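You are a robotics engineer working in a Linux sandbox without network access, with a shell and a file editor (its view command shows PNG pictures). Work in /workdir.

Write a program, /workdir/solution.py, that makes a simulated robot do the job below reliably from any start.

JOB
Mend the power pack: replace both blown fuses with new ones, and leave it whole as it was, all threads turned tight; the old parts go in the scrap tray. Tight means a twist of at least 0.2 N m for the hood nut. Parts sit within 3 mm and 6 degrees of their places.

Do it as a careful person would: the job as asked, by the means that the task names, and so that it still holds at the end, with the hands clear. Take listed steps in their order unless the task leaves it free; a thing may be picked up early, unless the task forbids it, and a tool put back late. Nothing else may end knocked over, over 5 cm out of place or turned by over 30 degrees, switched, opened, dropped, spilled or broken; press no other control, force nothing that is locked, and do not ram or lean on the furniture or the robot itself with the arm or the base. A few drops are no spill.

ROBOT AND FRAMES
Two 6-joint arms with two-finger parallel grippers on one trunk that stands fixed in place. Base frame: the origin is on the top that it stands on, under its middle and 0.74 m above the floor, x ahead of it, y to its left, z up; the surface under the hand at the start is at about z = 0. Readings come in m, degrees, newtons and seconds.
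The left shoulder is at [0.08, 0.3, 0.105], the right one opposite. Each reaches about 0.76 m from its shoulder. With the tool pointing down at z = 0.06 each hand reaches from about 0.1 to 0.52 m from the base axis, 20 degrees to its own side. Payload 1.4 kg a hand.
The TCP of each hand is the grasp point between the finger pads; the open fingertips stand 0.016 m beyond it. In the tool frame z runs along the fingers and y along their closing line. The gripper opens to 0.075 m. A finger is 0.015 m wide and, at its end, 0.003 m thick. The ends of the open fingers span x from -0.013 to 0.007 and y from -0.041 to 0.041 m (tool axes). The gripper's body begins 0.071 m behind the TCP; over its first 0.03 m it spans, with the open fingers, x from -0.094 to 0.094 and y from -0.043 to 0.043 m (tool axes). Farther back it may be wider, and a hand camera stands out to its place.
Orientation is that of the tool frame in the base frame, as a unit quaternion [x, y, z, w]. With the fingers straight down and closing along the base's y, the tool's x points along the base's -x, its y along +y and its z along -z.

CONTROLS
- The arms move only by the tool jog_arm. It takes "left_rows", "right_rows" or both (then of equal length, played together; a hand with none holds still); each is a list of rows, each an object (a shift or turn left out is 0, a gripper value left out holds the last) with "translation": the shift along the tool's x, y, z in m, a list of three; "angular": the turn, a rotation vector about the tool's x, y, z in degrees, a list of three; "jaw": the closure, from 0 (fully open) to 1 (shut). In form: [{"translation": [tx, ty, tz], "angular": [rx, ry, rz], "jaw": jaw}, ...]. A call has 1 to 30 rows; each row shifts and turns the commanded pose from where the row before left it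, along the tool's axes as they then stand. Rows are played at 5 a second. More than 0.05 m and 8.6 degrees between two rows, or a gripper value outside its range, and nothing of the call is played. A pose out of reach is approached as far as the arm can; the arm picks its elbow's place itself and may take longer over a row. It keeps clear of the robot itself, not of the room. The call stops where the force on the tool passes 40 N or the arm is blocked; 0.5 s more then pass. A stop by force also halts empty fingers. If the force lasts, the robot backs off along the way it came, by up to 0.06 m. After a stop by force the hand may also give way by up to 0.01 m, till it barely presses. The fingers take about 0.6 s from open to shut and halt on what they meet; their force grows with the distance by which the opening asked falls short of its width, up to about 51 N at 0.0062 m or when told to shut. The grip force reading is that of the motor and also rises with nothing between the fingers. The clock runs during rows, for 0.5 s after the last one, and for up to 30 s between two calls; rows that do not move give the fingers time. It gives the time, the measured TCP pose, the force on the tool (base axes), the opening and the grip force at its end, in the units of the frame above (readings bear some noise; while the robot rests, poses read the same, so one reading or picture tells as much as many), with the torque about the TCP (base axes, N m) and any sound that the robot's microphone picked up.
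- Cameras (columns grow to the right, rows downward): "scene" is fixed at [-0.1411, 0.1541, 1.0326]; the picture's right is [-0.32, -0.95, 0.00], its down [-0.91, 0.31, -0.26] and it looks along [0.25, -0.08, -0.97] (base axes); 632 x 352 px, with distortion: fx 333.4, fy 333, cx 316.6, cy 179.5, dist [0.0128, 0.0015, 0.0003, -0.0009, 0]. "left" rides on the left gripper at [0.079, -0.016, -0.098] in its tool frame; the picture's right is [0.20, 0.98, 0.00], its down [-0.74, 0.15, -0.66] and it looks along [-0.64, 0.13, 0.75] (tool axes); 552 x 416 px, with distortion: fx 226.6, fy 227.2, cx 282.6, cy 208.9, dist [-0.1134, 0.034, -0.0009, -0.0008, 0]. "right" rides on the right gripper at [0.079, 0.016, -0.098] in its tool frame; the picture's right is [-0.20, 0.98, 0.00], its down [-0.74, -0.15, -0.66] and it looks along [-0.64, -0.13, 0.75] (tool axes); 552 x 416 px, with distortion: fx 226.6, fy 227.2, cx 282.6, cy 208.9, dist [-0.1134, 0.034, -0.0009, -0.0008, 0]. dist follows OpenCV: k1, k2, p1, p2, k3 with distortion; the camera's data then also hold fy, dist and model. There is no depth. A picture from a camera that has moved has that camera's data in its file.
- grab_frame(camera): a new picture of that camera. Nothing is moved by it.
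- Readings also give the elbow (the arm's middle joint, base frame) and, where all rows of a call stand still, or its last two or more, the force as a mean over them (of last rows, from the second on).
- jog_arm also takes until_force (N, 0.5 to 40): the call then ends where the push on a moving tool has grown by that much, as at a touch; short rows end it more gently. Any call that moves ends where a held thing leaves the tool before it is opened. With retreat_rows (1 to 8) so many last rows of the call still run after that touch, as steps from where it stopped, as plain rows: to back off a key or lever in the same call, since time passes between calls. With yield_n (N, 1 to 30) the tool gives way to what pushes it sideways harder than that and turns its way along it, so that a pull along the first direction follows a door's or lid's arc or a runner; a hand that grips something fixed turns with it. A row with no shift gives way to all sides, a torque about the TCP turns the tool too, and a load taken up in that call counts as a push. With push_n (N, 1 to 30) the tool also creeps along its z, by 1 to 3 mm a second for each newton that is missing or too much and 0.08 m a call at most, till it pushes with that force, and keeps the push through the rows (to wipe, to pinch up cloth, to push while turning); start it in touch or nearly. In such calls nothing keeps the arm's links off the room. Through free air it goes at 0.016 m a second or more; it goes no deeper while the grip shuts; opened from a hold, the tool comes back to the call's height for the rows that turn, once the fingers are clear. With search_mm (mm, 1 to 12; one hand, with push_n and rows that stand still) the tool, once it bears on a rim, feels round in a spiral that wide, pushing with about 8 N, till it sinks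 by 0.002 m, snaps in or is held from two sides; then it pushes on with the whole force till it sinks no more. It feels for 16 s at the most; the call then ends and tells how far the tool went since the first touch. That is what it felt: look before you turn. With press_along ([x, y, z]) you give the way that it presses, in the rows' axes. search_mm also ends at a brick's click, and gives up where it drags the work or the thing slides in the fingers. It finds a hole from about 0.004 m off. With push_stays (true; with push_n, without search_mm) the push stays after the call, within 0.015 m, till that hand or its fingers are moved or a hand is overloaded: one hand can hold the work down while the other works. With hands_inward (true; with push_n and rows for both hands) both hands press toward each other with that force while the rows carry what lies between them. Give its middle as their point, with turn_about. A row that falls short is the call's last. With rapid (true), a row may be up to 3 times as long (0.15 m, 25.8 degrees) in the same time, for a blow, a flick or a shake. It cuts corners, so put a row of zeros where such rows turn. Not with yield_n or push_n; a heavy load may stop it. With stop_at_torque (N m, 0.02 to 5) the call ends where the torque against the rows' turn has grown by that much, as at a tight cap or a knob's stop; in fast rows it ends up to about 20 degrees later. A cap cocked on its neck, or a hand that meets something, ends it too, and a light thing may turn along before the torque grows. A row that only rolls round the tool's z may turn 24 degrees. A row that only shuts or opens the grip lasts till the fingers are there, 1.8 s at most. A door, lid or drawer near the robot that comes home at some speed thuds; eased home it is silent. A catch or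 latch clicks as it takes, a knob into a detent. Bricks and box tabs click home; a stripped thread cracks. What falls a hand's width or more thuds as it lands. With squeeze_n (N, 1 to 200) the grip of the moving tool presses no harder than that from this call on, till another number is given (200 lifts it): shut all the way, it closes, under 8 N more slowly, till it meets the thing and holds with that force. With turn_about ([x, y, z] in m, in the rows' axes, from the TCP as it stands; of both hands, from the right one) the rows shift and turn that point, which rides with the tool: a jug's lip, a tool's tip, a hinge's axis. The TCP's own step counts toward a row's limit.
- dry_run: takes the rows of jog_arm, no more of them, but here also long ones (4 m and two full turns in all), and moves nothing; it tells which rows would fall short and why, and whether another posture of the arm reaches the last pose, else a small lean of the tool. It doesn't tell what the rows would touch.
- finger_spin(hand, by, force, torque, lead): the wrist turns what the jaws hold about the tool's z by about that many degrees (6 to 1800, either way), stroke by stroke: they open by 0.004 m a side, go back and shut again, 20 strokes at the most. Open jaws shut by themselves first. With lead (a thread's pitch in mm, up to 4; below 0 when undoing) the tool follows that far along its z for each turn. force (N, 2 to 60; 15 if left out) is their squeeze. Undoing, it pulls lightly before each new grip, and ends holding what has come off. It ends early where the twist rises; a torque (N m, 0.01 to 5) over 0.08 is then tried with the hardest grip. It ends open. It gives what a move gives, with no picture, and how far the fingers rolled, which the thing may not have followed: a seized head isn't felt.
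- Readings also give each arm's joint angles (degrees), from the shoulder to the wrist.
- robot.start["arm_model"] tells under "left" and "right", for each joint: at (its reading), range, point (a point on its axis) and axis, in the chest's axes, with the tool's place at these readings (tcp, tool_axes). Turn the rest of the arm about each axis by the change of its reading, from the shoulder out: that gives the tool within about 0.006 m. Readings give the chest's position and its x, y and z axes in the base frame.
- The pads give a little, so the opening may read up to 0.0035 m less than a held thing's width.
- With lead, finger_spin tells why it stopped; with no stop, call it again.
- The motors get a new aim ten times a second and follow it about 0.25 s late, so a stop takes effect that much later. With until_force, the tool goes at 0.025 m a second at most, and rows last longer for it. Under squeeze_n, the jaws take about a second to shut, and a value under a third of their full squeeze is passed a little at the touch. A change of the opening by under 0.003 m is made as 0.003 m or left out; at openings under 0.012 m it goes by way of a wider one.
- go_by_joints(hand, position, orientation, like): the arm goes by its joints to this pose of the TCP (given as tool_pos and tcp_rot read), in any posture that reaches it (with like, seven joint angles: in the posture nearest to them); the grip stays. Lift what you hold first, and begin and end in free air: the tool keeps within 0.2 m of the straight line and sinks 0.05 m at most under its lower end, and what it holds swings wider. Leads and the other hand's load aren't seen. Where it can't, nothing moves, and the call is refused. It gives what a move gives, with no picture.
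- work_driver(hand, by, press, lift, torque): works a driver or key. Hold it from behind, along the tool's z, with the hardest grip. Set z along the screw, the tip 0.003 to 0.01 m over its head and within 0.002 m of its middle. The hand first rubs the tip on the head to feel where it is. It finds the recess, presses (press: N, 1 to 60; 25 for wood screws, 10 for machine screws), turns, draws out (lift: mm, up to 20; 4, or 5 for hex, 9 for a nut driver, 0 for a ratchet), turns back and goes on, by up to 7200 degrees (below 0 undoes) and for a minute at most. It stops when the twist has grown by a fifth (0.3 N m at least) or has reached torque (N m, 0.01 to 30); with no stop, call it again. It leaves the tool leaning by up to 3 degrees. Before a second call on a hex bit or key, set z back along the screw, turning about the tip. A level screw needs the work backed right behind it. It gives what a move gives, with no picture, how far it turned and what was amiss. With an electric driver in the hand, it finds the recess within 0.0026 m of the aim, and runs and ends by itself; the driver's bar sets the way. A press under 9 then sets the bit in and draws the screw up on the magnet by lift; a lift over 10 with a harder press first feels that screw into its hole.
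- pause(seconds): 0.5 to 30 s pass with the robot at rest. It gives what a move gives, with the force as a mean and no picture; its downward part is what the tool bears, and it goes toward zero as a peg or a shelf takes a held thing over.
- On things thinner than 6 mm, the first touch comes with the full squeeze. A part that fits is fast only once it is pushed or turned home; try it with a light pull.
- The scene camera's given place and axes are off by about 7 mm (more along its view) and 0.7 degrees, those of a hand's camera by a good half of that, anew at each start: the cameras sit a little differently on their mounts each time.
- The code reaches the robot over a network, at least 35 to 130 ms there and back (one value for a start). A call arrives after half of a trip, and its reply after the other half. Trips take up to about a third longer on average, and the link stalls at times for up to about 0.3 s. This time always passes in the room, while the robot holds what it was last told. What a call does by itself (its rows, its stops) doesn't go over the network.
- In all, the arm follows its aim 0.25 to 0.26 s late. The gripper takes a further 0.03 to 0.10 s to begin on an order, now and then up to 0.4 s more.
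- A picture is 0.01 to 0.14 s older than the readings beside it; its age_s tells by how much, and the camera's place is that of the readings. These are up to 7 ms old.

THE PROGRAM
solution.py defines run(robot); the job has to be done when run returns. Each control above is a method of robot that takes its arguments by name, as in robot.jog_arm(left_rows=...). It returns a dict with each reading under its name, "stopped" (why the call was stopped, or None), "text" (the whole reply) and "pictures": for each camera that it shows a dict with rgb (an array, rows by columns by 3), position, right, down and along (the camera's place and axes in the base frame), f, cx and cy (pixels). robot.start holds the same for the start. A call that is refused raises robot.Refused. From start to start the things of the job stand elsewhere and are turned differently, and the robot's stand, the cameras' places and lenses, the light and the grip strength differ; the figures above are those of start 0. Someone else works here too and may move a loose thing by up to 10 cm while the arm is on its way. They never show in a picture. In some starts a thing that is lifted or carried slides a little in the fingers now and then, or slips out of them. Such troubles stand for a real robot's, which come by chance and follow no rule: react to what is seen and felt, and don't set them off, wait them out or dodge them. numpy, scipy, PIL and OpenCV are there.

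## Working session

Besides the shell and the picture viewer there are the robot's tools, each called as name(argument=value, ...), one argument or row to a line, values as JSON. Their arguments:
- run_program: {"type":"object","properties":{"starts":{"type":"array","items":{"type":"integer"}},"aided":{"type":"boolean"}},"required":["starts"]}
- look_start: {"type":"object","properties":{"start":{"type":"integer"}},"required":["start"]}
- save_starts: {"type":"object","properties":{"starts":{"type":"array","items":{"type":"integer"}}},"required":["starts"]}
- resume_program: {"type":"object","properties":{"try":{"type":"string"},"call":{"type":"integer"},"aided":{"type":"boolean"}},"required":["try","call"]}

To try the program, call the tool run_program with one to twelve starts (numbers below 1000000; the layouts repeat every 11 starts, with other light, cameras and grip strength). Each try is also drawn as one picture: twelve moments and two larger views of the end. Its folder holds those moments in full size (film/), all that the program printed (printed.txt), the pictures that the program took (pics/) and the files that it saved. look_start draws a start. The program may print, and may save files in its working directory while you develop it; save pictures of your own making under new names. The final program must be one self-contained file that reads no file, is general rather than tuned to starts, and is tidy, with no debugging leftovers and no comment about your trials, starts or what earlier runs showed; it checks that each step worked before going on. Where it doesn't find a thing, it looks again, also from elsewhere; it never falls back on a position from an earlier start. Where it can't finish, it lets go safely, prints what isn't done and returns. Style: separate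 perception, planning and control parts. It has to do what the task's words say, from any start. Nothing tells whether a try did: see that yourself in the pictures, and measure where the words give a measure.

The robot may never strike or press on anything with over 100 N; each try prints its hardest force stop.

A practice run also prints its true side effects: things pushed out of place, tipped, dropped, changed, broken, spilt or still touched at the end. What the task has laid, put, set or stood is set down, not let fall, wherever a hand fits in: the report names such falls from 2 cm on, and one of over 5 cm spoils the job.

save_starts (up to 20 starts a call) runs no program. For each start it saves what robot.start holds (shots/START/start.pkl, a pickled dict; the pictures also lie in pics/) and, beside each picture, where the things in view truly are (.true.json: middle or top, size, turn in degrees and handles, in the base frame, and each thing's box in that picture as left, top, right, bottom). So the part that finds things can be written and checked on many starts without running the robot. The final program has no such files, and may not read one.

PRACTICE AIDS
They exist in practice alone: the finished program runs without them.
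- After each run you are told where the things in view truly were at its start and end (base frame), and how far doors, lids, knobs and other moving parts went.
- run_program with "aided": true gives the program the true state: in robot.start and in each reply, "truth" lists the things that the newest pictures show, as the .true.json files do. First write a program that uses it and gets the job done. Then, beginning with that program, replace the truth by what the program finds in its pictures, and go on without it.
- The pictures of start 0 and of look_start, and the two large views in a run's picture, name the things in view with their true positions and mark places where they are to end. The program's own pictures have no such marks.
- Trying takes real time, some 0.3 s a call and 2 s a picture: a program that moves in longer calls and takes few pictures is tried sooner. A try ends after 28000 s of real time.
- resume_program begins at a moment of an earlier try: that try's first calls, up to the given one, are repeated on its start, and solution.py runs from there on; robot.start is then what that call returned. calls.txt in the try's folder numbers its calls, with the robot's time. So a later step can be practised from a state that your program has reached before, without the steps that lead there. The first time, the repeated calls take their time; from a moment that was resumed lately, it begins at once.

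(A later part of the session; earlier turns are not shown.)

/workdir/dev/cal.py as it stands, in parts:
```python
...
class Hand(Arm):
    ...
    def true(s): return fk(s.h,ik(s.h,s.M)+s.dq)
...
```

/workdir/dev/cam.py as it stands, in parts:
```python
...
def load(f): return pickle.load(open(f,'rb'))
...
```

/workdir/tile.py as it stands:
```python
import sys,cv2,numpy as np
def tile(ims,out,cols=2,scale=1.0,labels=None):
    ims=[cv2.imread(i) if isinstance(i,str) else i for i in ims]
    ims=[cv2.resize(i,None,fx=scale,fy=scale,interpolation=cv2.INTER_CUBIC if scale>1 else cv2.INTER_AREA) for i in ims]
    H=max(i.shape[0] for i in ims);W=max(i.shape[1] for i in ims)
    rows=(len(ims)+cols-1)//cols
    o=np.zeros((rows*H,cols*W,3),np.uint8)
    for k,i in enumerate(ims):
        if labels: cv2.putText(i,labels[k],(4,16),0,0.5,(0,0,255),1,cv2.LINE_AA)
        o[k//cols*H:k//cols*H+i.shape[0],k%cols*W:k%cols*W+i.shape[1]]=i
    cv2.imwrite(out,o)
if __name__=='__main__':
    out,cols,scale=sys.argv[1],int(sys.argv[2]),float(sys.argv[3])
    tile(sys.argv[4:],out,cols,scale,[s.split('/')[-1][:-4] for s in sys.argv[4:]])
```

```bash
cd /workdir; cat dev/arm.py dev/cal.py
```

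```text
from kin import *
import pickle,time
def log(*a):
    with open('log.txt','a') as f: print(*a,file=f)
class Arm:
    def __init__(s,robot,h):
        s.robot=robot;s.h=h;s.take(robot.start);s.cmd=s.M.copy();s.n=0
    def take(s,r):
        s.r=r;s.M=read_pose(r,s.h);s.q=read_q(r,s.h);s.F=np.array(r[s.h+'_force']);s.w=r[s.h+'_grip_width'];return r
    def note(s,tag=''):
        r=s.r
        extra=[l for l in r['text'].split('\n') if not any(l.startswith(k) for k in ('t:','left_','right_','chest','left joints','right joints'))]
        log(f"[{r['t']:.1f}] {tag} {s.h[0]} p",s.M[:3,3],'cmd-p',np.round((s.cmd[:3,3]-s.M[:3,3])*1e3,1),np.round(np.degrees(rotvec(s.cmd[:3,:3]@s.M[:3,:3].T)),1),'q',s.q,'F',s.F,'T',r[s.h+'_ft_torque'],'w',s.w,r[s.h+'_grasp_force'],r['stopped'] or '',extra or '')
    def play(s,poses,jaw=None,tag='',**kw):
        for k in range(0,len(poses),30):
            rows=[];c=s.cmd
            for P in poses[k:k+30]:
                D=inv(c)@P;row={'translation':D[:3,3].tolist(),'angular':np.degrees(rotvec(D[:3,:3])).tolist()}
                if jaw is not None: row['jaw']=jaw
                rows.append(row);c=P
            s.take(s.robot.jog_arm(**{s.h+'_rows':rows},**kw));s.cmd=c;s.note(tag)
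        return s.r
    def line(s,M,step=0.02,ang=7,**kw):
        A=s.cmd;rv=rotvec(A[:3,:3].T@M[:3,:3]);d=M[:3,3]-A[:3,3]
        n=int(max(1,np.ceil(np.linalg.norm(d)/step-1e-6),np.ceil(np.degrees(np.linalg.norm(rv))/ang)))
        return s.play([T(A[:3,:3]@expm(rv*t),A[:3,3]+d*t) for t in np.arange(1,n+1)/n],**kw)
    def shift(s,d,**kw):
        M=s.cmd.copy();M[:3,3]+=d;return s.line(M,**kw)
    def joints(s,*qs,**kw):
        q0=ik(s.h,s.cmd);P=[]
        for q in qs:
            q=ik(s.h,q) if np.shape(q)==(4,4) else np.array(q,float)
            assert margin(q)>0.5,q
            n=1
            while True:
                Ps=[fk(s.h,q0+(q-q0)*t) for t in np.arange(n+1)/n]
                if all(np.linalg.norm(a[:3,3]-b[:3,3])<0.035 and np.linalg.norm(rotvec(a[:3,:3].T@b[:3,:3]))<np.radians(8) for a,b in zip(Ps,Ps[1:])): break
                n+=1
            P+=Ps[1:];q0=q
        return s.play(P,**kw)
    def jaw(s,w,**kw):
        return s.play([s.cmd],jaw=float(np.clip(1-w/0.075,0,1)),**kw)
    def snap(s,name,cam=None):
        g=s.robot.grab_frame(camera=cam or s.h);pic=g['pictures'][cam or s.h]
        pickle.dump({'pic':pic,'r':{k:v for k,v in s.r.items() if k!='pictures'},'truth':g.get('truth'),'h':s.h,'cmd':s.cmd},open(f'{name}.pkl','wb'))
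        return pic
from fit import *
from arm import *
import itertools
WATCH=['nut']
FV=np.array([[6.7,2.5,15.6],[5.8,0,15.6],[6.6,8.55,-14],[6.35,23.76,-50],[-5.0,-.48,15],[-51,2.4,-35],[6.5,3.05,14],[6.4,7.72,-12]])*1e-3
FSEG=[(1,0,2,.3,.7,[0,0,-1]),(6,7,8,.05,.8,[0,-1,0]),(2,3,14,.15,.92,[0,-1,0]),(4,5,14,.1,.95,[0,1,0])]
def fsamples(w,K):
    P=[];Tn=[];In=[]
    for s in (1,-1):
        for k,(a,b,n,t0,t1,i) in enumerate(FSEG):
            if k>=3 and s*(K[1,3]-s*w/2)>-0.012: continue
            A,B=[FV[j]*[1,s,1]+[0,s*w/2,0] for j in (a,b)]
            for t in np.linspace(t0,t1,n):
                P.append(A+(B-A)*t);Tn.append((B-A)/np.linalg.norm(B-A));In.append(np.array(i)*[1,s,1])
    return np.array(P),np.array(Tn),np.array(In,float)
def calib_mount(p,w,K):
    img=cv2.GaussianBlur(p['rgb'].astype(np.float32).max(2),(0,0),0.6);lg=np.log(img+40)
    P,Tn,In=fsamples(w,K)
    u=proj(p,K,P);t=proj(p,K,P+Tn*1e-4)-u;t/=np.linalg.norm(t,axis=1,keepdims=True)
    n=np.stack([-t[:,1],t[:,0]],1);n*=np.sign(((proj(p,K,P+In*1e-4)-u)*n).sum(1))[:,None]
    G=np.array(list(itertools.product(np.arange(-9,9.1,1),np.arange(-9,9.1,1),np.arange(-18,18.1,2))))@K[:3,:3].T
    U=proj(p,K,P[None]-G[:,None]*1e-3);f=lambda U:map_coordinates(lg,[U[...,1],U[...,0]],order=1)
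    x=np.r_[G[np.clip(f(U-2.5*n)-f(U+2.5*n),-.3,.3).mean(1).argmax()],0,0,0]
    mt=lambda x:T(expm(np.radians(x[3:]))@K[:3,:3],K[:3,3]+x[:3]*1e-3)
    for rng in (4,2,2):
        m,n,b=search(p,img,mt(x),P,Tn,In,rng);ok=b>4
        r=least_squares(lambda y:np.r_[((proj(p,mt(y),P[ok])-m[ok])*n[ok]).sum(1),y/np.array([5,5,5,.25,.25,.25])*.5],x,loss='soft_l1',f_scale=0.4);x=r.x
    log('mount',x,np.median(abs(r.fun)))
    return mt(x)
class Hand(Arm):
    def __init__(s,robot,h,state=None):
        super().__init__(robot,h);s.dq=np.zeros(6)
        if state:
            s.K,s.dq,s.cmd=load(state)[h]
        else:
            p=robot.start['pictures'][h];s.K=calib_mount(p,s.w,inv(s.M)@campose(p))
    @property
    def true(s): return fk(s.h,ik(s.h,s.M)+s.dq)
    def toread(s,M): return fk(s.h,ik(s.h,M)-s.dq)
    def snap(s,name,cam=None):
        g=s.robot.grab_frame(camera=cam or s.h);pic=g['pictures'][cam or s.h]
        pickle.dump({'pic':pic,'r':{k:v for k,v in s.r.items() if k!='pictures'},'truth':g.get('truth'),'h':s.h,'K':s.K,'dq':s.dq,'C':s.true@s.K},open(f'{name}.pkl','wb'))
        if g.get('truth'): log('   truth',name,*[f"{t['name'][-8:]}{t.get('centre')}{t.get('yaw'):.0f}/{t.get('tilt')}".replace(' ','') for t in g['truth'] if any(k in t['name'] for k in WATCH) and 'rest' not in t['name']])
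        return pic
    def see_hood(s,name,first=False,O=PACK):
        p=s.snap(name);C=s.true@s.K
        if first: C,b=coarse(p,C,O)
        C,o=refine(p,C,O);M=C@inv(s.K)
        log('hood',len(o[3]),np.median(abs(o[3])).round(2),'moved',((M[:3,3]-s.true[:3,3])*1e3).round(1),'true',M[:3,3])
        s.dq=ik(s.h,M)-ik(s.h,s.M);log('dq',s.dq)
    def go(s,*Ms,**kw): return s.joints(*[s.toread(M) for M in Ms],**kw)
    def to(s,M,**kw): return s.line(s.toread(M),**kw)
    def resync(s): s.cmd=s.M.copy()
    def call(s,name,**kw):
        s.take(getattr(s.robot,name)(**kw));s.note(name);return s.r
def save(f,*H): pickle.dump({h.h:(h.K,h.dq,h.cmd) for h in H},open(f,'wb'))
def board_edges(z=0.046,a=0.082,b=0.052):
    E=[seg([-a+.003,-b,z],[a-.003,-b,z],50,[0,1,0]),seg([-a+.003,b,z],[a-.003,b,z],50,[0,-1,0]),seg([-a,-b+.003,z],[-a,b-.003,z],34,[1,0,0]),seg([a,-b+.003,z],[a,b-.003,z],34,[-1,0,0])]
    return [np.concatenate(e) for e in zip(*E)]
def refine_board(pic,C,O,E=None):
    P,Tn,In=E or board_edges()
    f=cv2.GaussianBlur(pic['rgb'].astype(np.float32),(0,0),0.5);img=f.mean(2)
    green=(f[...,1]-np.maximum(f[...,0],f[...,2]))/(f[...,1]+10)
    Cl=C0=inv(O)@C;x=np.zeros(6);c=C0[:3,3]
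    for rng in (7,5,3,2,2):
        m,n,b=search(pic,img,Cl,P,Tn,In,rng)
        u=m+3.5*n;ok=(b>12)&(map_coordinates(green,[u[:,1],u[:,0]],order=1)>0.12)
        fn=lambda x:np.r_[((proj(pic,delta(C0,x,c),P[ok])-m[ok])*n[ok]).sum(1),x[:3]/0.003*.3,x[3:]/0.01*.3]
        r=least_squares(fn,x,loss='cauchy',f_scale=0.15*rng,x_scale=[1e-3]*3+[1e-2]*3);x=r.x
        Cl=delta(C0,x,c)
    return O@Cl,(P[ok],m[ok],n[ok],r.fun[:-6],In[ok])
def see_board(s,name,O=PACK):
    p=s.snap(name);C=s.true@s.K
    C,o=refine_board(p,C,O);M=C@inv(s.K)
    log('board',len(o[3]),np.median(abs(o[3])).round(2),'moved',((M[:3,3]-s.true[:3,3])*1e3).round(1),'true',M[:3,3],np.degrees(rotvec(M[:3,:3]@R0.T)).round(1))
    s.dq=ik(s.h,M)-ik(s.h,s.M)
Hand.see_board=see_board
def clamp(s,p=0.0015,a=0.3):
    d=np.clip(s.cmd[:3,3]-s.M[:3,3],-p,p);w=np.clip(rotvec(s.cmd[:3,:3]@s.M[:3,:3].T),-np.radians(a),np.radians(a))
    s.cmd=T(expm(w)@s.M[:3,:3],s.M[:3,3]+d)
def settle(s,M,tol=0.0007,n=5):
    for k in range(n):
        s.clamp();G=s.toread(M);d=G[:3,3]-s.M[:3,3];w=rotvec(G[:3,:3]@s.M[:3,:3].T)
        if np.abs(d*[1,1,.6]).max()<tol and np.abs(w).max()<np.radians(0.5): break
        s.play([T(expm(.7*w)@s.cmd[:3,:3],s.cmd[:3,3]+.8*d)],tag='settle %s'%(d*1e3).round(1))
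    s.clamp()
def hood_pose(s,name,O):
    p=s.snap(name);C0=s.true@s.K
    C,b=coarse(p,C0,O);C,o=refine(p,C,O)
    H=C0@inv(C)@O;log('hoodpose',H[:3,3],np.degrees(rotvec(H[:3,:3])).round(2),len(o[3]));return H
Hand.clamp=clamp;Hand.settle=settle;Hand.hood_pose=hood_pose
```

View /workdir/start0/pics/000_scene.png

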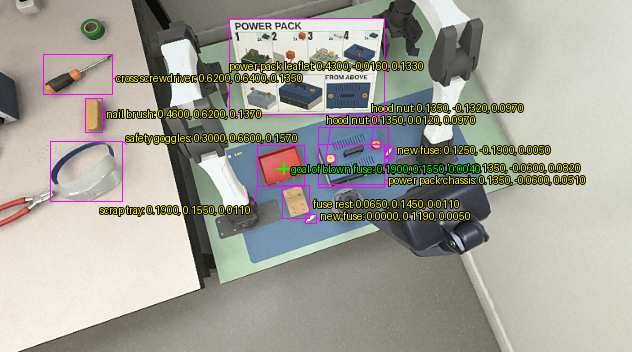

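```bash
cd /workdir; cat tmp/t1.py tmp/t3.py; cat show.py; ls runs; cat solution.py; python3 -c "
import json
print(json.dumps(json.load(open('shots/0/pics/000_scene.true.json'))))" | head -c 5000; ls shots/0/pics
```

```text
import sys,time,json,glob; sys.path.insert(0,'/workdir/src')
from main import *
np.set_printoptions(precision=3,suppress=True,linewidth=170)
def truth_world(i,hood=False):
    t={}
    for j in range(i,51,11):
      for f in glob.glob(f'/workdir/shots/{j}/pics/*.true.json'):
        j=json.load(open(f))
        for o in (j if isinstance(j,list) else j['things']):
            if 'centre' in o: t[(o['name'],tuple(o['centre']))]=o
    w=World(pack=level((0.135,-0.06,0),-90))
    for (n,c),o in t.items():
        P=level((c[0],c[1],0),o['yaw'])
        if n=='scrap tray': w.tray=P
        if n=='fuse rest': w.rest=P
        if n=='power pack leaflet': w.leaflet=P@frame((0,-0.096,0))
        if n=='new fuse': w.things.append(Thing('new fuse',level(c,o['yaw'])))
    return w
if __name__=='__main__':
  K={s:Kinematics(s) for s in ('left','right')}
  for i in range(11):
    w=truth_world(i)
    for f in list(w.things):
        out=[]
        for s,k in K.items():
            for flip in (0,180):
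                r=[]
                for roll in (0,-12,12,-24,24):
                    tool=f.pose@level((0,0,0),flip)@frame(rotation=turn(roll*X))@inverse(frame((-0.002,0,0.0106),FINGERS_DOWN))
                    r.append(grasp_room(k,tool,0.026,w.obstacles([f]))*1e3)
                if max(r)>-900: out.append((s[0],flip,np.round(r).astype(int).tolist()))
        print(i,f.pose[:3,3],out)
from t1 import *
K={s:Kinematics(s) for s in ('left','right')}
for i in range(11):
    w=truth_world(i)
    for f in list(w.things):
        t=time.time();r=plan_grasps(w,f,K.values())
        print(i,f.pose[:3,3],len(r),'%.1fs'%(time.time()-t),[(round(c),round(ro*1e3),k.sign,g.yaw,g.lean,g.roll) for c,ro,k,g in r[:4]])
import sys,glob,pickle,os,cv2
from tile import tile
run=sys.argv[1];cols=int(sys.argv[2]);sc=float(sys.argv[3]);crop=eval(sys.argv[4]) if sys.argv[4]!='-' else None
fs=[f'{run}/{n}.pkl' for n in sys.argv[5:]] or sorted(glob.glob(run+'/*.pkl'),key=os.path.getmtime)
ims=[pickle.load(open(f,'rb'))['pic']['rgb'][:,:,::-1].copy() for f in fs]
if crop: ims=[i[crop[1]:crop[3],crop[0]:crop[2]] for i in ims]
tile(ims,'/workdir/tmp/a.png',cols,sc,[os.path.basename(f)[:-4] for f in fs])
002_start1
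003_start0
004_start6
007_start0
007_start5
007_start6
007_start8
008_start6
009_start6
010_start6
011_start6
012_start6
013_start6
014_start6
015_start6
016_start6
017_start0
017_start5
017_start6
018_start6
019_start6
020_start6
021_start6
022_start6
023_start6
024_start6
025_start6
026_start6
027_start6
import sys; sys.path.insert(0,'/workdir/dev')
from cal import *
import time
def run(robot):
    L=Hand(robot,'left')
    L.to(T(down(0),[0.25,0.3,0.16]));L.go(T(down(-50),[0.2,0.14,0.13]),jaw=1-0.026/0.075);L.resync()
    rng=np.random.default_rng(0);out=[];t0=time.time()
    while len(out)<700 and time.time()-t0<420:
        p=[rng.uniform(-0.1,0.2),rng.uniform(-0.02,0.3),rng.choice([0.016,0.016,rng.uniform(0.016,0.16)])]
        d0=np.hypot(p[0],p[1]);d1=np.hypot(p[0]-0.06,p[1]-0.3)
        if d0<0.06 or d1<0.09 or (d0>0.16 and d1>0.17): continue
        M=T(down(rng.uniform(-180,180),rng.choice([0,rng.uniform(-10,35)]),rng.choice([0,rng.uniform(-25,25)])),p)
        q=ik('left',M)
        if margin(q)<3: continue
        q0=ik('left',L.cmd);rows=[];c=L.cmd
        for t in (0.34,0.67,1):
            P=fk('left',q0+(q-q0)*t);D=inv(c)@P;rows.append({'translation':D[:3,3].tolist(),'angular':np.degrees(rotvec(D[:3,:3])).tolist()});c=P
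        r=robot.dry_run(left_rows=rows);out.append((M,r['text']))
    pickle.dump(out,open('dry.p','wb'));log(time.time()-t0,len(out))
{"time_s": 0.0, "things": [{"name": "power pack hood", "centre": [0.135, -0.06, 0.082], "size": [0.18, 0.12, 0.072], "yaw": -90.0, "tilt": 0, "foot_top_z": [0.046, 0.118], "box": [318, 127, 388, 184]}, {"name": "new fuse", "centre": [0.0, 0.119, 0.005], "size": [0.038, 0.01, 0.01], "yaw": -70.0, "tilt": 0, "foot_top_z": [0.0, 0.01], "box": [305, 214, 316, 223]}, {"name": "new fuse", "centre": [0.125, -0.19, 0.005], "size": [0.038, 0.01, 0.01], "yaw": 124.0, "tilt": 0, "foot_top_z": [0.0, 0.01], "box": [385, 147, 393, 158]}, {"name": "hood nut", "centre": [0.135, 0.012, 0.097], "size": [0.026, 0.026, 0.014], "yaw": -90.0, "tilt": 0, "foot_top_z": [0.09, 0.104], "box": [326, 154, 335, 164]}, {"name": "hood nut", "centre": [0.135, -0.132, 0.097], "size": [0.026, 0.026, 0.014], "yaw": -90.0, "tilt": 0, "foot_top_z": [0.09, 0.104], "box": [371, 140, 380, 149]}, {"name": "scrap tray", "top": [0.19, 0.155, 0.004], "size": [0.116, 0.086], "yaw": -90.0}, {"name": "scrap tray", "centre": [0.19, 0.155, 0.011], "size": [0.13, 0.1, 0.022], "yaw": -90.0, "tilt": 0, "foot_top_z": [0.0, 0.022], "box": [257, 145, 304, 186]}, {"name": "power pack leaflet", "centre": [0.43, -0.016, 0.133], "size": [0.42, 0.193, 0.265], "yaw": -107.0, "tilt": 0, "foot_top_z": [0.0, 0.265], "box": [229, 18, 384, 114]}, {"name": "nail brush", "centre": [0.46, 0.62, 0.137], "size": [0.095, 0.036, 0.034], "yaw": -10.0, "tilt": 0, "foot_top_z": [0.12, 0.154], "box": [85, 98, 102, 132]}, {"name": "power pack chassis", "centre": [0.135, -0.06, 0.051], "size": [0.18, 0.12, 0.101], "yaw": -90.0, "tilt": 0, "foot_top_z": [0.0, 0.101], "box": [318, 144, 384, 187]}, {"name": "safety goggles",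 "centre": [0.3, 0.66, 0.157], "size": [0.164, 0.159, 0.076], "yaw": -75.0, "tilt": 1, "foot_top_z": [0.119, 0.196], "box": [50, 141, 122, 201]}, {"name": "fuse rest", "centre": [0.065, 0.145, 0.011], "size": [0.06, 0.09, 0.022], "yaw": -90.0, "tilt": 0, "foot_top_z": [0.0, 0.022], "box": [282, 185, 309, 218]}, {"name": "cross screwdriver", "centre": [0.62, 0.64, 0.135], "size": [0.204, 0.034, 0.031], "yaw": -70.0, "tilt": 0, "foot_top_z": [0.12, 0.151], "handles": [[0.601, 0.693, 0.135]], "box": [43, 54, 112, 94]}]}
000_left.json
000_left.png
000_left.true.json
000_right.json
000_right.png
000_right.true.json
000_scene.json
000_scene.png
000_scene.true.json
```

```bash
cd /workdir; cat dev/kin.py dev/fit.py dev/cam.py | head -150; for r in 013_start6 014_start6 018_start6 019_start6 026_start6; do echo == $r; ls runs/$r | tr '\n' ' '; echo; done
```

```text
import numpy as np
from scipy.spatial.transform import Rotation as Rot
np.set_printoptions(precision=4,suppress=True,linewidth=170)
def rx(a):
    c,s=np.cos(a),np.sin(a);return np.array([[1,0,0],[0,c,-s],[0,s,c]])
def ry(a):
    c,s=np.cos(a),np.sin(a);return np.array([[c,0,s],[0,1,0],[-s,0,c]])
def rz(a):
    c,s=np.cos(a),np.sin(a);return np.array([[c,-s,0],[s,c,0],[0,0,1]])
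R0=np.diag([-1.,1,-1])
SIDE={'left':1,'right':-1}
LIM=np.array([[-148,173],[-88,118],[2,175],[-88,88],[2,178],[-118,118.]])
TCP=np.array([0.044,0,0.1663])
def T(R,p):
    M=np.eye(4);M[:3,:3]=R;M[:3,3]=p;return M
def inv(M):
    return T(M[:3,:3].T,-M[:3,:3].T@M[:3,3])
def down(yaw,lean=0,side=0):
    return rz(np.radians(yaw))@ry(-np.radians(lean))@rx(np.radians(side))@R0
def chain(h,q):
    s=SIDE[h];a=np.radians(q)
    B=rz(-s*a[0]);th=a[1]+a[2]+a[3]-np.pi
    p0=np.array([0.06,0.3*s,0.105])
    p1=p0+B@[0.02,0,0]
    p2=p1+B@ry(a[1])@[0,0,0.264]
    p3=p2+B@ry(a[1]+a[2]-np.pi/2)@[0.245,0,0.06]
    R4=B@ry(th)
    W=p3+R4@[0,0,-0.074]
    R5=R4@rx(s*(a[4]-np.pi/2))
    R=R5@rz(s*a[5])@R0
    pts=[p0,p1,p2,p3,W,W]
    ax=[np.array([0,0,-s]),B[:,1],B[:,1],B[:,1],s*R4[:,0],s*R5[:,2]]
    return T(R,W+R@TCP),np.array(pts),np.array(ax)
def fk(h,q): return chain(h,q)[0]
def ik(h,M):
    s=SIDE[h];R=M[:3,:3]
    W=M[:3,3]-R@TCP-[0.06,0.3*s,0.105]
    phi=np.arctan2(W[1],W[0])
    N=rz(-phi)@R@R0
    th=np.arctan2(N[0,2],N[2,2]);be=-np.arcsin(np.clip(N[1,2],-1,1));ga=np.arctan2(N[1,0],N[1,1])
    r=np.hypot(W[0],W[1])-0.02+0.074*np.sin(th);z=W[2]+0.074*np.cos(th)
    L1,L2=0.264,np.hypot(0.245,0.06);d=np.hypot(r,z)
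    c=(d*d-L1*L1-L2*L2)/(2*L1*L2)
    if abs(c)>1: return None
    e=np.arccos(c)
    a2=np.arctan2(r,z)-np.arctan2(L2*np.sin(e),L1+L2*c)
    a3=e+np.arctan2(0.06,0.245)
    return np.degrees([-s*phi,a2,a3,th+np.pi-a2-a3,s*be+np.pi/2,s*ga])
def margin(q):
    return -99 if q is None else min((q-LIM[:,0]).min(),(LIM[:,1]-q).min())
def read_pose(r,h): return T(Rot.from_quat(r[h+'_tcp_rot']).as_matrix(),r[h+'_tool_pos'])
def read_q(r,h): return np.delete(np.array(r[h+'_joint angles'],float),2)
def rotvec(R): return Rot.from_matrix(R).as_rotvec()
def expm(v): return Rot.from_rotvec(v).as_matrix()
if __name__=='__main__':
    import pickle
    for i in range(4):
        s=pickle.load(open(f'../shots/{i}/start.pkl','rb'))
        for h in SIDE:
            M=read_pose(s,h);q=read_q(s,h)
            print(fk(h,q)[:3,3]-M[:3,3],np.degrees(rotvec(fk(h,q)[:3,:3].T@M[:3,:3])),ik(h,M)-q)
    for h in SIDE:
        q=np.array([30,10,100,60,70,40.]);print(ik(h,fk(h,q)))
from cam import *
from scipy.optimize import least_squares
from scipy.ndimage import map_coordinates
def seg(a,b,n,inward):
    a,b=np.array(a,float),np.array(b,float)
    P=a+(b-a)*((np.arange(n)+.5)/n)[:,None]
    return P,np.tile((b-a)/np.linalg.norm(b-a),(n,1)),np.tile(np.array(inward,float),(n,1))
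def slot_edges(w=0.00236,y0=0.024,y1=0.050,z=0.09):
    E=[]
    for x in np.arange(-6,7)*0.008:
        for s in (1,-1):
            E.append(seg([x-w/2,s*(y0+.002),z],[x-w/2,s*(y1-.002),z],5,[1,0,0]))
            E.append(seg([x+w/2,s*(y0+.002),z],[x+w/2,s*(y1-.002),z],5,[-1,0,0]))
            E.append(seg([x-w/4,s*y0,z],[x+w/4,s*y0,z],1,[0,s,0]))
            E.append(seg([x-w/4,s*y1,z],[x+w/4,s*y1,z],1,[0,-s,0]))
    return [np.concatenate(e) for e in zip(*E)]
def search(pic,img,C,P,Tn,In,rng):
    """img falls toward In"""
    u=proj(pic,C,P);t=proj(pic,C,P+Tn*1e-4)-u;t/=np.linalg.norm(t,axis=1,keepdims=True)
    n=np.stack([-t[:,1],t[:,0]],1);n*=np.sign(((proj(pic,C,P+In*1e-4)-u)*n).sum(1))[:,None]
    s=np.arange(-rng-1,rng+1.01,0.25)
    X=u[:,None]+s[None,:,None]*n[:,None]
    v=map_coordinates(img,[X[...,1],X[...,0]],order=1,cval=np.nan)
    g=v[:,:-4]-v[:,4:];s=s[2:-2]
    g=np.nan_to_num(g,nan=-9);k=g[:,1:-1].argmax(1)+1;i=np.arange(len(k))
    a,b,c=g[i,k-1],g[i,k],g[i,k+1];ok=(b>=a)&(b>=c)&(a>-8)&(c>-8)
    # centroid of the peak
    idx=np.clip(k[:,None]+np.arange(-4,5),0,g.shape[1]-1);wt=np.clip(g[i[:,None],idx]-0.4*b[:,None],0,None)
    d=(wt*s[idx]).sum(1)/np.maximum(wt.sum(1),1e-9)
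    return u+n*d[:,None],n,b*ok
def delta(C,x,c=np.zeros(3)):
    R=expm(x[3:6]);return T(R,c-R@c+x[:3])@C
def coarse(pic,C,O,z=0.09):
    res=0.0005;xr=(-.1,.1);yr=(-.09,.09)
    im=rect(pic,C,O,xr,yr,z,res)[...,2].astype(np.float32)
    cl=cv2.morphologyEx(im,cv2.MORPH_CLOSE,np.ones((1,11)));r=np.clip((cl-im)/(cl+10),0,.4)
    best=(-1,)
    for sc in np.arange(0.88,1.13,0.02):
        for a in np.radians(np.arange(-8,8.1,1.5)):
            X,Y=np.meshgrid(np.arange(-130,131)*res,-np.arange(-120,121)*res)
            x=(X*np.cos(a)+Y*np.sin(a))/sc;y=(-X*np.sin(a)+Y*np.cos(a))/sc
            t=(np.abs((x+.004)%.008-.004)<.0015)&(np.abs(x)<.052)&(np.abs(np.abs(y)-.037)<.013)
            m=cv2.matchTemplate(r,t.astype(np.float32),cv2.TM_CCOEFF_NORMED)
            _,v,_,l=cv2.minMaxLoc(m)
            if v>best[0]: best=(v,sc,a,xr[0]+(l[0]+130)*res,yr[1]-(l[1]+120)*res)
    v,sc,a,x,y=best
    Cl=inv(O)@C;Cl[:3,3]=(Cl[:3,3]-[x,y,z])/sc+[0,0,z];Cl=T(rz(-a),[0,0,0])@Cl
    return O@Cl,best
def refine(pic,C,O,E=None):
    P,Tn,In=E or slot_edges()
    img=np.log(cv2.GaussianBlur(pic['rgb'][...,2].astype(np.float32),(0,0),0.5)+10)
    Cl=inv(O)@C
    for rng in (3,3,3,2,2,1.5,1.5):
        m,n,b=search(pic,img,Cl,P,Tn,In,rng);ok=b>0.08
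        f=lambda x:((proj(pic,delta(Cl,x),P[ok])-m[ok])*n[ok]).sum(1)
        r=least_squares(f,np.zeros(6),loss='cauchy',f_scale=0.15*rng,x_scale=[1e-3]*3+[1e-2]*3)
        Cl=delta(Cl,r.x)
    return O@Cl,(P[ok],m[ok],n[ok],r.fun,In[ok])
if __name__=='__main__':
    import glob
    out={}
    for f in sorted(glob.glob(sys.argv[1]+'/[LR]*.pkl')):
        d=load(f);p=d['pic'];C0=campose(p)
        C,b=coarse(p,C0,PACK);C,o=refine(p,C,PACK)
        Mt=C@inv(C0)@read_pose(d['r'],d['h'])
        print(f[-7:],np.round(b,3),len(o[3]),'%.2f'%np.median(abs(o[3])),np.round((C[:3,3]-C0[:3,3])*1e3,1),np.round(np.degrees(rotvec(C[:3,:3]@C0[:3,:3].T)),2),'tcp',np.round((Mt[:3,3]-d['r'][d['h']+'_tool_pos'])*1e3,1))
        out[f]=(C,o)
    pickle.dump(out,open(sys.argv[1]+'/fit.p','wb'))
from kin import *
import cv2,pickle,sys
sys.path.insert(0,'/workdir')
from tile import tile
def campose(pic):
    R=np.stack([pic['right'],pic['down'],pic['along']],1)
    U,_,V=np.linalg.svd(R)
    return T(U@V,pic['position'])
def proj(pic,C,P):
    X=(np.asarray(P,float)-C[:3,3])@C[:3,:3]
    z=np.maximum(X[...,2],1e-4);x=X[...,0]/z;y=X[...,1]/z
    k1,k2,p1,p2,k3=pic['dist'];r2=x*x+y*y;g=1+r2*(k1+r2*(k2+r2*k3))
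    u=x*g+2*p1*x*y+p2*(r2+2*x*x);v=y*g+p1*(r2+2*y*y)+2*p2*x*y
    return np.stack([pic['f']*u+pic['cx'],pic['fy']*v+pic['cy']],-1)
def rays(pic,C,uv):
    K=np.array([[pic['f'],0,pic['cx']],[0,pic['fy'],pic['cy']],[0,0,1]])
    n=cv2.undistortPointsIter(np.asarray(uv,float).reshape(-1,1,2),K,np.asarray(pic['dist'],float),None,None,(3,30,1e-9)).reshape(-1,2)
    d=np.c_[n,np.ones(len(n))]@C[:3,:3].T
    return d/np.linalg.norm(d,axis=1,keepdims=True)
== 013_start6
L0.pkl L1.pkl L2.pkl R0.pkl R1.pkl R2.pkl R3.pkl calls.txt d0.pkl d1.pkl film film.png log.txt pics printed.txt s5.p sc.pkl solution.py 
== 014_start6
a0.pkl a1.pkl a2.pkl a3.pkl b0.pkl b1.pkl c0.pkl c1.pkl calls.txt film film.png log.txt p0.pkl p1.pkl p2.pkl p3.pkl p4.pkl p5.pkl pics printed.txt q0.pkl q1.pkl q2.pkl q3.pkl q4.pkl q5.pkl q6.pkl q7.pkl q8.pkl s6.p solution.py 
== 018_start6
b0.pkl b1.pkl calls.txt film film.png h0.pkl h1.pkl h2.pkl h3.pkl h4.pkl h5.pkl h6.pkl log.txt n0.pkl n1.pkl pics printed.txt s7.p solution.py 
== 019_start6
a0.pkl a1.pkl a2.pkl a3.pkl a4.pkl b0.pkl b1.pkl b2.pkl b3.pkl b4.pkl calls.txt film film.png log.txt n0.pkl n1.pkl n2.pkl n3.pkl n4.pkl pics printed.txt s0.pkl s1.pkl s8.p s9.p solution.py 
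== 026_start6
calls.txt film film.png l0.pkl log.txt pics printed.txt r0.pkl solution.py v0.L v0.pkl v1.L v1.pkl v2.L v2.pkl v3.L v3.pkl v4.L v4.pkl v5.L v5.pkl v6.L v6.pkl v7.L v7.pkl 
```

```bash
cd /workdir; for r in 012_start6 013_start6 016_start6 018_start6 019_start6; do echo "=== $r"; cat runs/$r/solution.py; done
```

```text
=== 012_start6
import sys; sys.path.insert(0,'/workdir/dev')
from cal import *
import cal
cal.WATCH[:]=['nut','chassis','hood','fuse']
def run(robot):
    L=Hand(robot,'left','/workdir/runs/011_start6/s3.p');L.resync()
    R=Hand(robot,'right','/workdir/runs/011_start6/s3.p');R.resync()
    R.to(T(down(90),[0.135,-0.06,0.15]))
    R.to(T(down(80),[0.135,-0.132,0.14]));R.see_hood('r1')
    R.to(T(down(80),[0.135,-0.132,0.115]));R.jaw(0,squeeze_n=30)
    R.shift([0,0,0.03]);R.snap('up')
    R.go(T(down(60),[0.25,-0.17,0.13]))
    R.to(T(down(60),[0.25,-0.17,0.03]))
    R.shift([0,0,-0.02],until_force=3,step=0.004);R.resync()
    R.jaw(0.035);R.shift([0,0,0.13])
    R.go(T(down(90),[0.135,-0.06,0.145]));R.see_hood('h0',True)
    R.to(T(down(90),[0.135,-0.06,0.125]));R.see_hood('h1')
    R.to(T(down(90),[0.135,-0.06,0.113]));R.see_hood('h2')
    R.jaw(0,squeeze_n=200);R.see_hood('h3')
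    for k in range(3):
        R.shift([0,0,0.021],step=0.007);R.snap(f'u{k}')
    R.call('pause',seconds=1)
    R.snap('sc','scene')
    save('s4.p',L,R)
=== 013_start6
import sys; sys.path.insert(0,'/workdir/dev')
from cal import *
import cal
cal.WATCH[:]=['nut','chassis','hood','fuse','relay']
def run(robot):
    L=Hand(robot,'left','/workdir/runs/012_start6/s4.p');L.resync()
    R=Hand(robot,'right','/workdir/runs/012_start6/s4.p');R.resync()
    R.to(T(down(90),[0.21,-0.15,0.172]));R.to(T(down(90),[0.22,-0.26,0.15]))
    R.to(T(down(90),[0.2,-0.33,0.13]))
    R.to(T(down(90),[0.2,-0.33,0.078]))
    R.shift([0,0,-0.02],until_force=3,step=0.004);R.resync();R.snap('d0')
    R.jaw(0.04);R.shift([0,0,0.07]);R.snap('d1')
    for k,(y,p) in enumerate([(90,[0.135,-0.06,0.16]),(0,[0.135,-0.06,0.16]),(170,[0.12,-0.06,0.15]),(90,[0.107,-0.089,0.13])]):
        R.go(T(down(y),p));R.snap(f'R{k}')
    R.go(T(down(30),[0.22,-0.3,0.15]))
    for k,(y,p) in enumerate([(-90,[0.135,-0.04,0.14]),(-90,[0.107,-0.031,0.13]),(-90,[0.107,-0.031,0.10])]):
        L.go(T(down(y),p),jaw=1-0.025/0.075);L.snap(f'L{k}')
    L.snap('sc','scene')
    save('s5.p',L,R)
=== 016_start6
import sys; sys.path.insert(0,'/workdir/dev')
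from cal import *
import cal
cal.WATCH[:]=['blown']
def run(robot):
    L=Hand(robot,'left','/workdir/runs/014_start6/s6.p');L.resync()
    seat=np.array([0.107,-0.031,0.0615])
    for k,(dx,dy,dz) in enumerate([(0,0,0),(0,1.5,0),(0,-2,0),(1.5,-1.5,1),(-1.5,1.5,-1)]):
        log('-----',dx,dy,dz)
        L.resync()
        L.to(T(down(-90),[0.107,-0.029,0.0725]),step=0.005,jaw=1-0.02/0.075);L.see_board('a2')
        L.jaw(0,squeeze_n=200);L.see_board('a3')
        G=inv(T(down(-90),seat))@L.true
        L.shift([0,0,0.028],step=0.005);L.resync()
        s=seat+np.array([dx,dy,dz])/1e3
        F=lambda y,z,l:T(down(-90,l),s+[0,y/1e3,z/1e3])@G
        L.to(F(-2.5,14,9),step=0.005);L.see_board(f'b{k}')
        L.to(F(-2.5,5,9),step=0.003);L.snap(f'c{k}')
        L.to(F(6,4,9),step=0.003);L.snap(f'd{k}')
        L.to(F(5,1,0),step=0.003,ang=3);L.snap(f'e{k}')
        L.to(F(2,-22,0),step=0.004,tag='push');L.snap(f'f{k}')
        L.to(F(0,-2,0));L.jaw(0.02)
        L.shift([0,0,0.015]);L.snap(f'g{k}')
    save('s6.p',L)
=== 018_start6
import sys; sys.path.insert(0,'/workdir/dev')
from cal import *
import cal
cal.WATCH[:]=['hood','chassis']
def run(robot):
    L=Hand(robot,'left','/workdir/runs/014_start6/s6.p');L.resync()
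    R=Hand(robot,'right','/workdir/runs/013_start6/s5.p');R.resync()
    L.to(T(down(-90),[0.107,-0.029,0.135]));L.go(T(down(-30),[0.22,0.27,0.15]),jaw=0.4)
    g=T(R0,[0,0,0.113]);g=inv(PACK)@T(down(90),[0.135,-0.06,0.113])
    R.go(T(down(90),[0.135,-0.06,0.17]));R.see_board('b0');R.see_board('b1');dq=R.dq.copy()
    R.go(T(down(90),[0.2,-0.33,0.13]))
    H=R.hood_pose('h0',T(PACK[:3,:3],[0.2,-0.33,-0.046]))
    R.to(T(np.eye(3),[0,0,0.015])@H@g);R.clamp()
    H=R.hood_pose('h1',H);R.to(H@g);R.settle(H@g);R.jaw(0,squeeze_n=200)
    R.shift([0,0,0.05]);R.clamp()
    R.to(T(down(90),[0.22,-0.26,0.15]));R.to(T(down(90),[0.21,-0.2,0.172]));R.clamp();R.dq=dq
    R.to(T(down(90),[0.135,-0.06,0.176]));R.clamp()
    H=R.hood_pose('h2',R.true@inv(g));g=inv(H)@R.true
    U=lambda z:T(np.eye(3),[0,0,z])@PACK@g
    R.settle(U(0.062));R.snap('h3')
    R.to(U(0.016),step=0.008);R.settle(U(0.016));R.snap('h4')
    R.to(U(-0.004),step=0.003);R.snap('h5');log(R.true[:3,3]-U(0)[:3,3])
    R.jaw(0.04);R.clamp();R.shift([0,0,0.04]);R.clamp();R.see_hood('h6',True)
    R.go(T(down(60),[0.255,-0.169,0.13]));R.clamp();R.snap('n0')
    R.to(T(down(60),[0.255,-0.169,0.05]));R.clamp();R.snap('n1')
    save('s7.p',L,R)
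=== 019_start6
import sys; sys.path.insert(0,'/workdir/dev')
from cal import *
import cal
cal.WATCH[:]=['nut','chassis']
def run(robot):
    L=Hand(robot,'left','/workdir/runs/018_start6/s7.p')
    R=Hand(robot,'right','/workdir/runs/018_start6/s7.p')
    c=np.array([0.329,-0.167,0.05])
    R.to(T(down(70),c));R.clamp();R.snap('n0');c[2]=0.025
    R.to(T(down(70),c));R.clamp();R.snap('n1')
    R.shift([0,0,-0.015],until_force=2,step=0.004);R.clamp();R.snap('n2');R.shift([0,0,0.004])
    R.jaw(0,squeeze_n=30);R.snap('n3')
    R.shift([0,0,0.1]);R.clamp();R.snap('n4')
    R.go(T(down(70),[0.2,-0.14,0.14]),T(down(70),[0.135,-0.132,0.135]));R.clamp()
    R.see_hood('s0',True);R.see_hood('s1')
    save('s8.p',L,R)
    log(R.r['text'])
    for t in robot.grab_frame(camera='right')['truth']:
        if t['name']=='hood nut' and t['centre'][2]>0.1: off=np.array(t['centre'])-R.true[:3,3]
    log('off',off)
    for k,(dx,dy) in enumerate([(0,0),(1.2,0),(0,2),(-3,0),(0,0)]):
        log('----',dx,dy)
        c=np.array([0.135+dx/1e3,-0.132+dy/1e3,0.112])-off
        R.to(T(down(70),c),step=0.005);R.settle(T(down(70),c));R.see_hood(f'a{k}')
        R.shift([0,0,-0.015],step=0.003);R.snap(f'b{k}')
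        if k<4: R.shift([0,0,0.02]);R.clamp()
    save('s9.p',L,R)
```

```bash
cd /workdir; for r in 011_start6 014_start6 024_start6 025_start6 026_start6 017_start0; do echo "=== $r"; cat runs/$r/solution.py; done; head -c 2500 runs/019_start6/log.txt
```

```text
=== 011_start6
import sys; sys.path.insert(0,'/workdir/dev')
from cal import *
import cal
cal.WATCH[:]=['nut','chassis','hood']
def mk(robot,h,start):
    H=Hand.__new__(Hand);Arm.__init__(H,robot,h);s=load(f'/workdir/shots/{start}/start.pkl');p=s['pictures'][h]
    H.dq=np.zeros(6);H.K=calib_mount(p,s[h+'_grip_width'],inv(read_pose(s,h))@campose(p));return H
def run(robot):
    L=Hand(robot,'left','/workdir/runs/010_start6/s2.p');L.resync()
    R=mk(robot,'right',6)
    L.shift([0,0,0.02])
    L.go(T(down(-80),[0.135,0.03,0.15]),T(down(-80),[0.26,0.04,0.13]))
    L.to(T(down(-80),[0.26,0.04,0.03]));L.snap('n0')
    L.shift([0,0,-0.02],until_force=3,step=0.004);L.snap('n1');L.resync()
    L.jaw(0.045);L.shift([0,0,0.12]);L.snap('n2')
    L.go(T(down(-30),[0.22,0.27,0.15]))
    R.to(T(down(0),[0.25,-0.3,0.16]))
    R.go(T(down(80),[0.135,-0.125,0.15]),jaw=1-0.045/0.075)
    R.see_hood('r0',True)
    R.to(T(down(80),[0.135,-0.132,0.13]));R.see_hood('r1')
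    c=np.array([0.135,-0.132,0.109]);pitch=0.001
    R.to(T(down(80),c));R.see_hood('r2')
    y0=80;A,B=-50,180
    for k in range(14):
        R.resync()
        R.play([R.toread(T(down(y),c)) for y in np.linspace(y0,A,12)[1:]],jaw=1-0.040/0.075,rapid=True)
        R.jaw(0,squeeze_n=30)
        R.play([R.toread(T(down(y),c+[0,0,pitch*(y-A)/360])) for y in np.linspace(A,B,14)[1:]],rapid=True);y0=B
        c=c+[0,0,pitch*(B-A)/360]
        if k>=8:
            R.snap(f'b{k}')
            z0=R.M[2,3]
            R.shift([0,0,0.005],tag='pull')
            if R.M[2,3]-z0>0.003: break
            R.shift([0,0,-0.005])
        R.jaw(0.04)
    R.shift([0,0,0.03]);R.snap('up')
    R.go(T(down(80),[0.135,-0.14,0.15]),T(down(60),[0.25,-0.17,0.13]))
    R.to(T(down(60),[0.25,-0.17,0.03]));R.snap('m0')
    R.shift([0,0,-0.02],until_force=3,step=0.004);R.snap('m1');R.resync()
    R.jaw(0.045);R.shift([0,0,0.13]);R.snap('m2')
    R.go(T(down(90),[0.135,-0.06,0.15]));R.see_hood('h0',True)
    R.to(T(down(90),[0.135,-0.06,0.125]));R.see_hood('h1')
    save('s3.p',L,R)
=== 014_start6
import sys; sys.path.insert(0,'/workdir/dev')
from cal import *
import cal
cal.WATCH[:]=['chassis','blown']
def run(robot):
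    L=Hand(robot,'left','/workdir/runs/013_start6/s5.p');L.resync()
    c=np.array([0.107,-0.029,0.073])
    L.see_board('a0')
    L.to(T(down(-90),c+[0,0,0.014]),jaw=1-0.02/0.075);L.see_board('a1')
    L.to(T(down(-90),c),step=0.004);L.see_board('a2')
    L.jaw(0,squeeze_n=40);L.see_board('a3')
    for k in range(8):
        L.shift([0,0,0.004],tag='pull');L.snap(f'p{k}')
        if L.true[2,3]>0.088: break
    L.see_board('b0')
    L.to(T(down(-90),c+[0,0,0.009]),step=0.004);L.see_board('b1')
    for k in range(9):
        L.shift([0,0,-0.003],tag='push');L.snap(f'q{k}')
    L.to(T(down(-90),c));L.see_board('c0')
    L.jaw(0.02);L.shift([0,0,0.02]);L.see_board('c1')
    save('s6.p',L)
=== 024_start6
import sys; sys.path.insert(0,'/workdir/dev')
from cal import *
import cal
cal.WATCH[:]=['nut','chassis','hood']
def run(robot):
    R=Hand(robot,'right','/workdir/runs/021_start6/s11.p');R.resync()
    R.jaw(0.04);R.clamp()
    c=np.array([0.1355,-0.133,0.109])
    R.play([R.toread(T(down(y),c)) for y in np.linspace(35,170,8)[1:]],rapid=True);R.clamp()
    R.see_hood('a');R.settle(T(down(170),c))
    R.jaw(0,squeeze_n=200);R.clamp()
    for y in np.arange(168,-50,-4):
        R.to(T(down(y),c),ang=5,tag='fine')
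        if y%12==0: R.snap('f')
=== 025_start6
import sys; sys.path.insert(0,'/workdir/dev')
from cal import *
import cal
cal.WATCH[:]=[]
def dry(H,*Ms):
    rows=[];c=H.cmd
    for M in Ms:
        P=H.toread(M);D=inv(c)@P;rows.append({'translation':D[:3,3].tolist(),'angular':np.degrees(rotvec(D[:3,:3])).tolist()});c=P
    r=H.robot.dry_run(**{H.h+'_rows':rows});log('DRY',{k:v for k,v in r.items() if k!='pictures'})
def run(robot):
    R=Hand(robot,'right');L=Hand(robot,'left')
    L.to(T(down(0),[0.25,0.3,0.16]));L.go(T(down(-80),[0.135,0.012,0.15]),jaw=1-0.026/0.075);L.see_hood('l0',True)
    L.go(T(down(-90),[0.06,0.12,0.14]))
    dry(L,T(down(-110),[-0.034,0.08,0.1]),T(down(-110),[-0.034,0.08,0.016]))
    dry(L,T(down(-90),[0.0,0.09,0.1]),T(down(-90),[0.0,0.09,0.016]))
    dry(L,T(down(-90),[0.0,0.06,0.1]),T(down(-90),[0.0,0.06,0.016]))
    dry(L,T(down(-90),[0.0,0.2,0.1]),T(down(-66),[0.0,0.2,0.016]))
    dry(L,T(down(-90),[0.0,0.2,0.1]),T(down(-110),[0.0,0.2,0.016]))
    dry(L,T(down(-90),[0.1,0.0,0.3]))
    L.go(T(down(-50),[0.2,0.12,0.13]))
    R.to(T(down(0),[0.25,-0.3,0.16]))
    R.go(T(down(80),[0.135,-0.125,0.15]))
    R.see_hood('r0',True)
    R.go(T(down(75,65),[0.14,-0.04,0.22]))
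    for k,y in enumerate((-10,-100,-145,35)):
        L.go(T(down(y),[0.2,0.12,0.13]));R.snap(f'v{k}');pickle.dump(L.true,open(f'v{k}.L','wb'))
    L.go(T(down(0),[0.25,0.3,0.15]));R.snap('v4');pickle.dump(L.true,open(f'v4.L','wb'))
    R.go(T(down(75,40),[0.16,-0.0,0.2]));R.snap('v5');pickle.dump(L.true,open(f'v5.L','wb'))
    R.go(T(down(95,50),[0.06,-0.14,0.2]));R.snap('v6');pickle.dump(L.true,open(f'v6.L','wb'))
    R.go(T(down(20,50),[0.25,-0.2,0.2]));R.snap('v7');pickle.dump(L.true,open(f'v7.L','wb'))
=== 026_start6
import sys; sys.path.insert(0,'/workdir/dev')
from cal import *
import cal
cal.WATCH[:]=[]
def dry(H,*Ms):
    rows=[];c=H.cmd
    for M in Ms:
        P=H.toread(M);D=inv(c)@P;rows.append({'translation':D[:3,3].tolist(),'angular':np.degrees(rotvec(D[:3,:3])).tolist()});c=P
    r=H.robot.dry_run(**{H.h+'_rows':rows});log('DRY',{k:v for k,v in r.items() if k!='pictures'})
def run(robot):
    R=Hand(robot,'right');L=Hand(robot,'left')
    L.to(T(down(0),[0.25,0.3,0.16]));L.go(T(down(-80),[0.135,0.012,0.15]),jaw=1-0.026/0.075);L.see_hood('l0',True)
    L.go(T(down(-90),[0.06,0.12,0.14]))
    L.go(T(down(-50),[0.2,0.12,0.13]))
    R.to(T(down(0),[0.25,-0.3,0.16]))
    R.go(T(down(80),[0.135,-0.125,0.15]))
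    R.see_hood('r0',True)
    R.go(T(down(75,65),[0.14,-0.04,0.22]))
    for k,y in enumerate((-10,-100,-145,35)):
        L.go(T(down(y),[0.2,0.12,0.13]));R.snap(f'v{k}');pickle.dump(L.true,open(f'v{k}.L','wb'))
    L.go(T(down(0),[0.25,0.3,0.15]));R.snap('v4');pickle.dump(L.true,open(f'v4.L','wb'))
    R.go(T(down(75,40),[0.16,-0.0,0.2]));R.snap('v5');pickle.dump(L.true,open(f'v5.L','wb'))
    R.go(T(down(95,50),[0.06,-0.14,0.2]));R.snap('v6');pickle.dump(L.true,open(f'v6.L','wb'))
    R.go(T(down(20,50),[0.25,-0.2,0.2]));R.snap('v7');pickle.dump(L.true,open(f'v7.L','wb'))
=== 017_start0
import sys; sys.path.insert(0,'/workdir/dev')
from cal import *
def run(robot):
    L=Arm(robot,'left');rec=[]
    L.line(T(down(0),[0.24,0.3,0.15]))
    L.joints(T(down(-90),[0.11,0.02,0.14]))
    q0=ik('left',L.cmd)
    def rc(tag): rec.append((tag,L.r['t'],ik('left',L.cmd),ik('left',L.M),L.cmd.copy(),L.M.copy()))
    rc('s')
    for k in range(2):
        L.play([L.cmd]*10);rc('wait')
    sg=np.array([1,1,-1,1,1,1])
    for a in list(np.arange(.15,1.21,.15))+list(np.arange(1.05,-1.21,-.15))+list(np.arange(-1.05,.01,.15)):
        L.play([fk('left',q0+a*sg)]);rc('step')
    for rep in range(4):
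        s=1 if rep%2 else -1
        L.play([fk('left',q0+s*3*sg),fk('left',q0+s*1.5*sg),fk('left',q0)]);rc('direct')
        L.play([fk('left',q0+a*sg*s) for a in (-.8,.7,-.6,.5,-.4,.3,-.2,.1,0)]);rc('dither1')
        L.play([fk('left',q0+s*3*sg),fk('left',q0+s*1.5*sg),fk('left',q0)]);rc('direct')
        L.play([fk('left',q0+a*sg*s) for a in np.repeat((-.6,.45,-.3,.15,0),2)]);rc('dither2')
    pickle.dump(rec,open('rec.p','wb'))
[429.1]  r p [ 0.3316 -0.16    0.0546] cmd-p [1.1 0.7 0.4] [0.1 0.3 0. ] q [ 32.2  14.3 104.3  58.9  89.8 -37.7] F [-4.1 -2.2 -1.4] T [0.03, -0.05, 0.02] w 0.0396 0.1  
   truth n0 hoodnut[0.258,0.044,0.007]-5/0 hoodnut[0.333,-0.164,0.007]-127/0 chassis[0.135,-0.06,0.051]-90/0
[430.1]  r p [ 0.3335 -0.1594  0.0318] cmd-p [-0.3  0.3 -1.9] [0.1 0.3 0.2] q [ 32.1  16.1 107.5  54.   89.8 -37.7] F [1.7 2.2 0.7] T [0.02, 0.03, -0.07] w 0.0396 0.1  
   truth n1 hoodnut[0.258,0.044,0.007]-5/0 hoodnut[0.333,-0.164,0.007]-127/0 chassis[0.135,-0.06,0.051]-90/0
[431.6]  r p [ 0.3325 -0.1589  0.0176] cmd-p [ 0.7 -0.2 -2.3] [0.1 0.3 0.1] q [ 32.3  17.1 109.5  50.8  89.8 -37.6] F [1.3 0.8 1.5] T [0.0, -0.01, 0.0] w 0.0396 0.1  
   truth n2 hoodnut[0.258,0.044,0.007]-5/0 hoodnut[0.333,-0.164,0.007]-127/0 chassis[0.135,-0.06,0.051]-90/0
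[432.4]  r p [ 0.3322 -0.1606  0.0182] cmd-p [1.  1.5 1.9] [ 0.3 -0.   0.2] q [ 32.   17.1 109.4  51.3  89.8 -37.8] F [-0.7 -0.5 -0.6] T [0.04, 0.01, -0.02] w 0.0396 0.1  
[433.8]  r p [ 0.333  -0.1599  0.0196] cmd-p [0.2 0.8 0.5] [0.1 0.1 0.1] q [ 32.1  17.1 109.2  51.4  89.8 -37.8] F [ 0.2  0.3 -0.7] T [0.01, -0.03, -0.03] w 0.0245 29.8  
   truth n3 hoodnut[0.258,0.044,0.007]-5/0 hoodnut[0.333,-0.164,0.007]-127/0 chassis[0.135,-0.06,0.051]-90/0
[435.4]  r p [ 0.3323 -0.1604  0.1145] cmd-p [0.9 1.3 5.6] [ 0.3 -0.3 -0.1] q [ 32.1  13.   92.2  72.9  89.8 -38. ] F [ 2.2  0.  -1.9] T [0.04, -0.05, 0.04] w 0.0245 30.4  
   truth n4 hoodnut[0.258,0.044,0.007]-5/0 hoodnut[0.333,-0.164,0.102]-127/0 chassis[0.135,-0.06,0.051]-90/0
[437.5]  r p [ 0.1343 -0.1271  0.1389] cmd-p [-0.3  1.4 -0.8] [ 0.1 -0.3 -0.2] q [ 67.  -10.6 110.7  77.7  89.4  -3.2] F [0.4 0.4 0.2] T [-0.01, 0.01, -0.01] w 0.0245 29.8  
   truth s0 hoodnut[0.258,0.044,0.007]-5/0 hoodnut[0.137,-0.134,0.125]-127/1 chassis[0.135,-0.06,0.051]-90/0
hood 273 0.14 moved [0.7 0.1 0.9] true [ 0.136  -0.1333  0.1367]
dq [-0.8302  0.9983  0.0536  1.2761  0.1795 -1.0818]
   truth s1 hoodnut[0.258,0.044,0.007]-5/0 hoodnut[0.137,-0.134,0.125]-127/1 chassis[0.135,-0.06,0.051]-90/0
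hood 274 0.14 moved [-0. -0.  0.] true [ 0.136  -0.1333  0.1367]
dq [-0.8149  0.9977  0.0474  1.2884  0.1988 -1.0564]
t: 437.5
left_tool_pos: [0.2186, 0.2731, 0.1569]
left_tcp_rot: [0.284, 0.959, -0.006, -0.006]
left_force: [0.3, 0.1, 0.3]
left_ft_torque: [-0.05, 0.02, 0.03]
left_grip_width: 0.0448
left_grasp_force: 0.1
left_joint angles: [14.1, -14.2, 0.0, 109.8, 85.1, 89.4, -18.9]
left_elbow: [0.0159, 0.3109, 0.3609]
r
```

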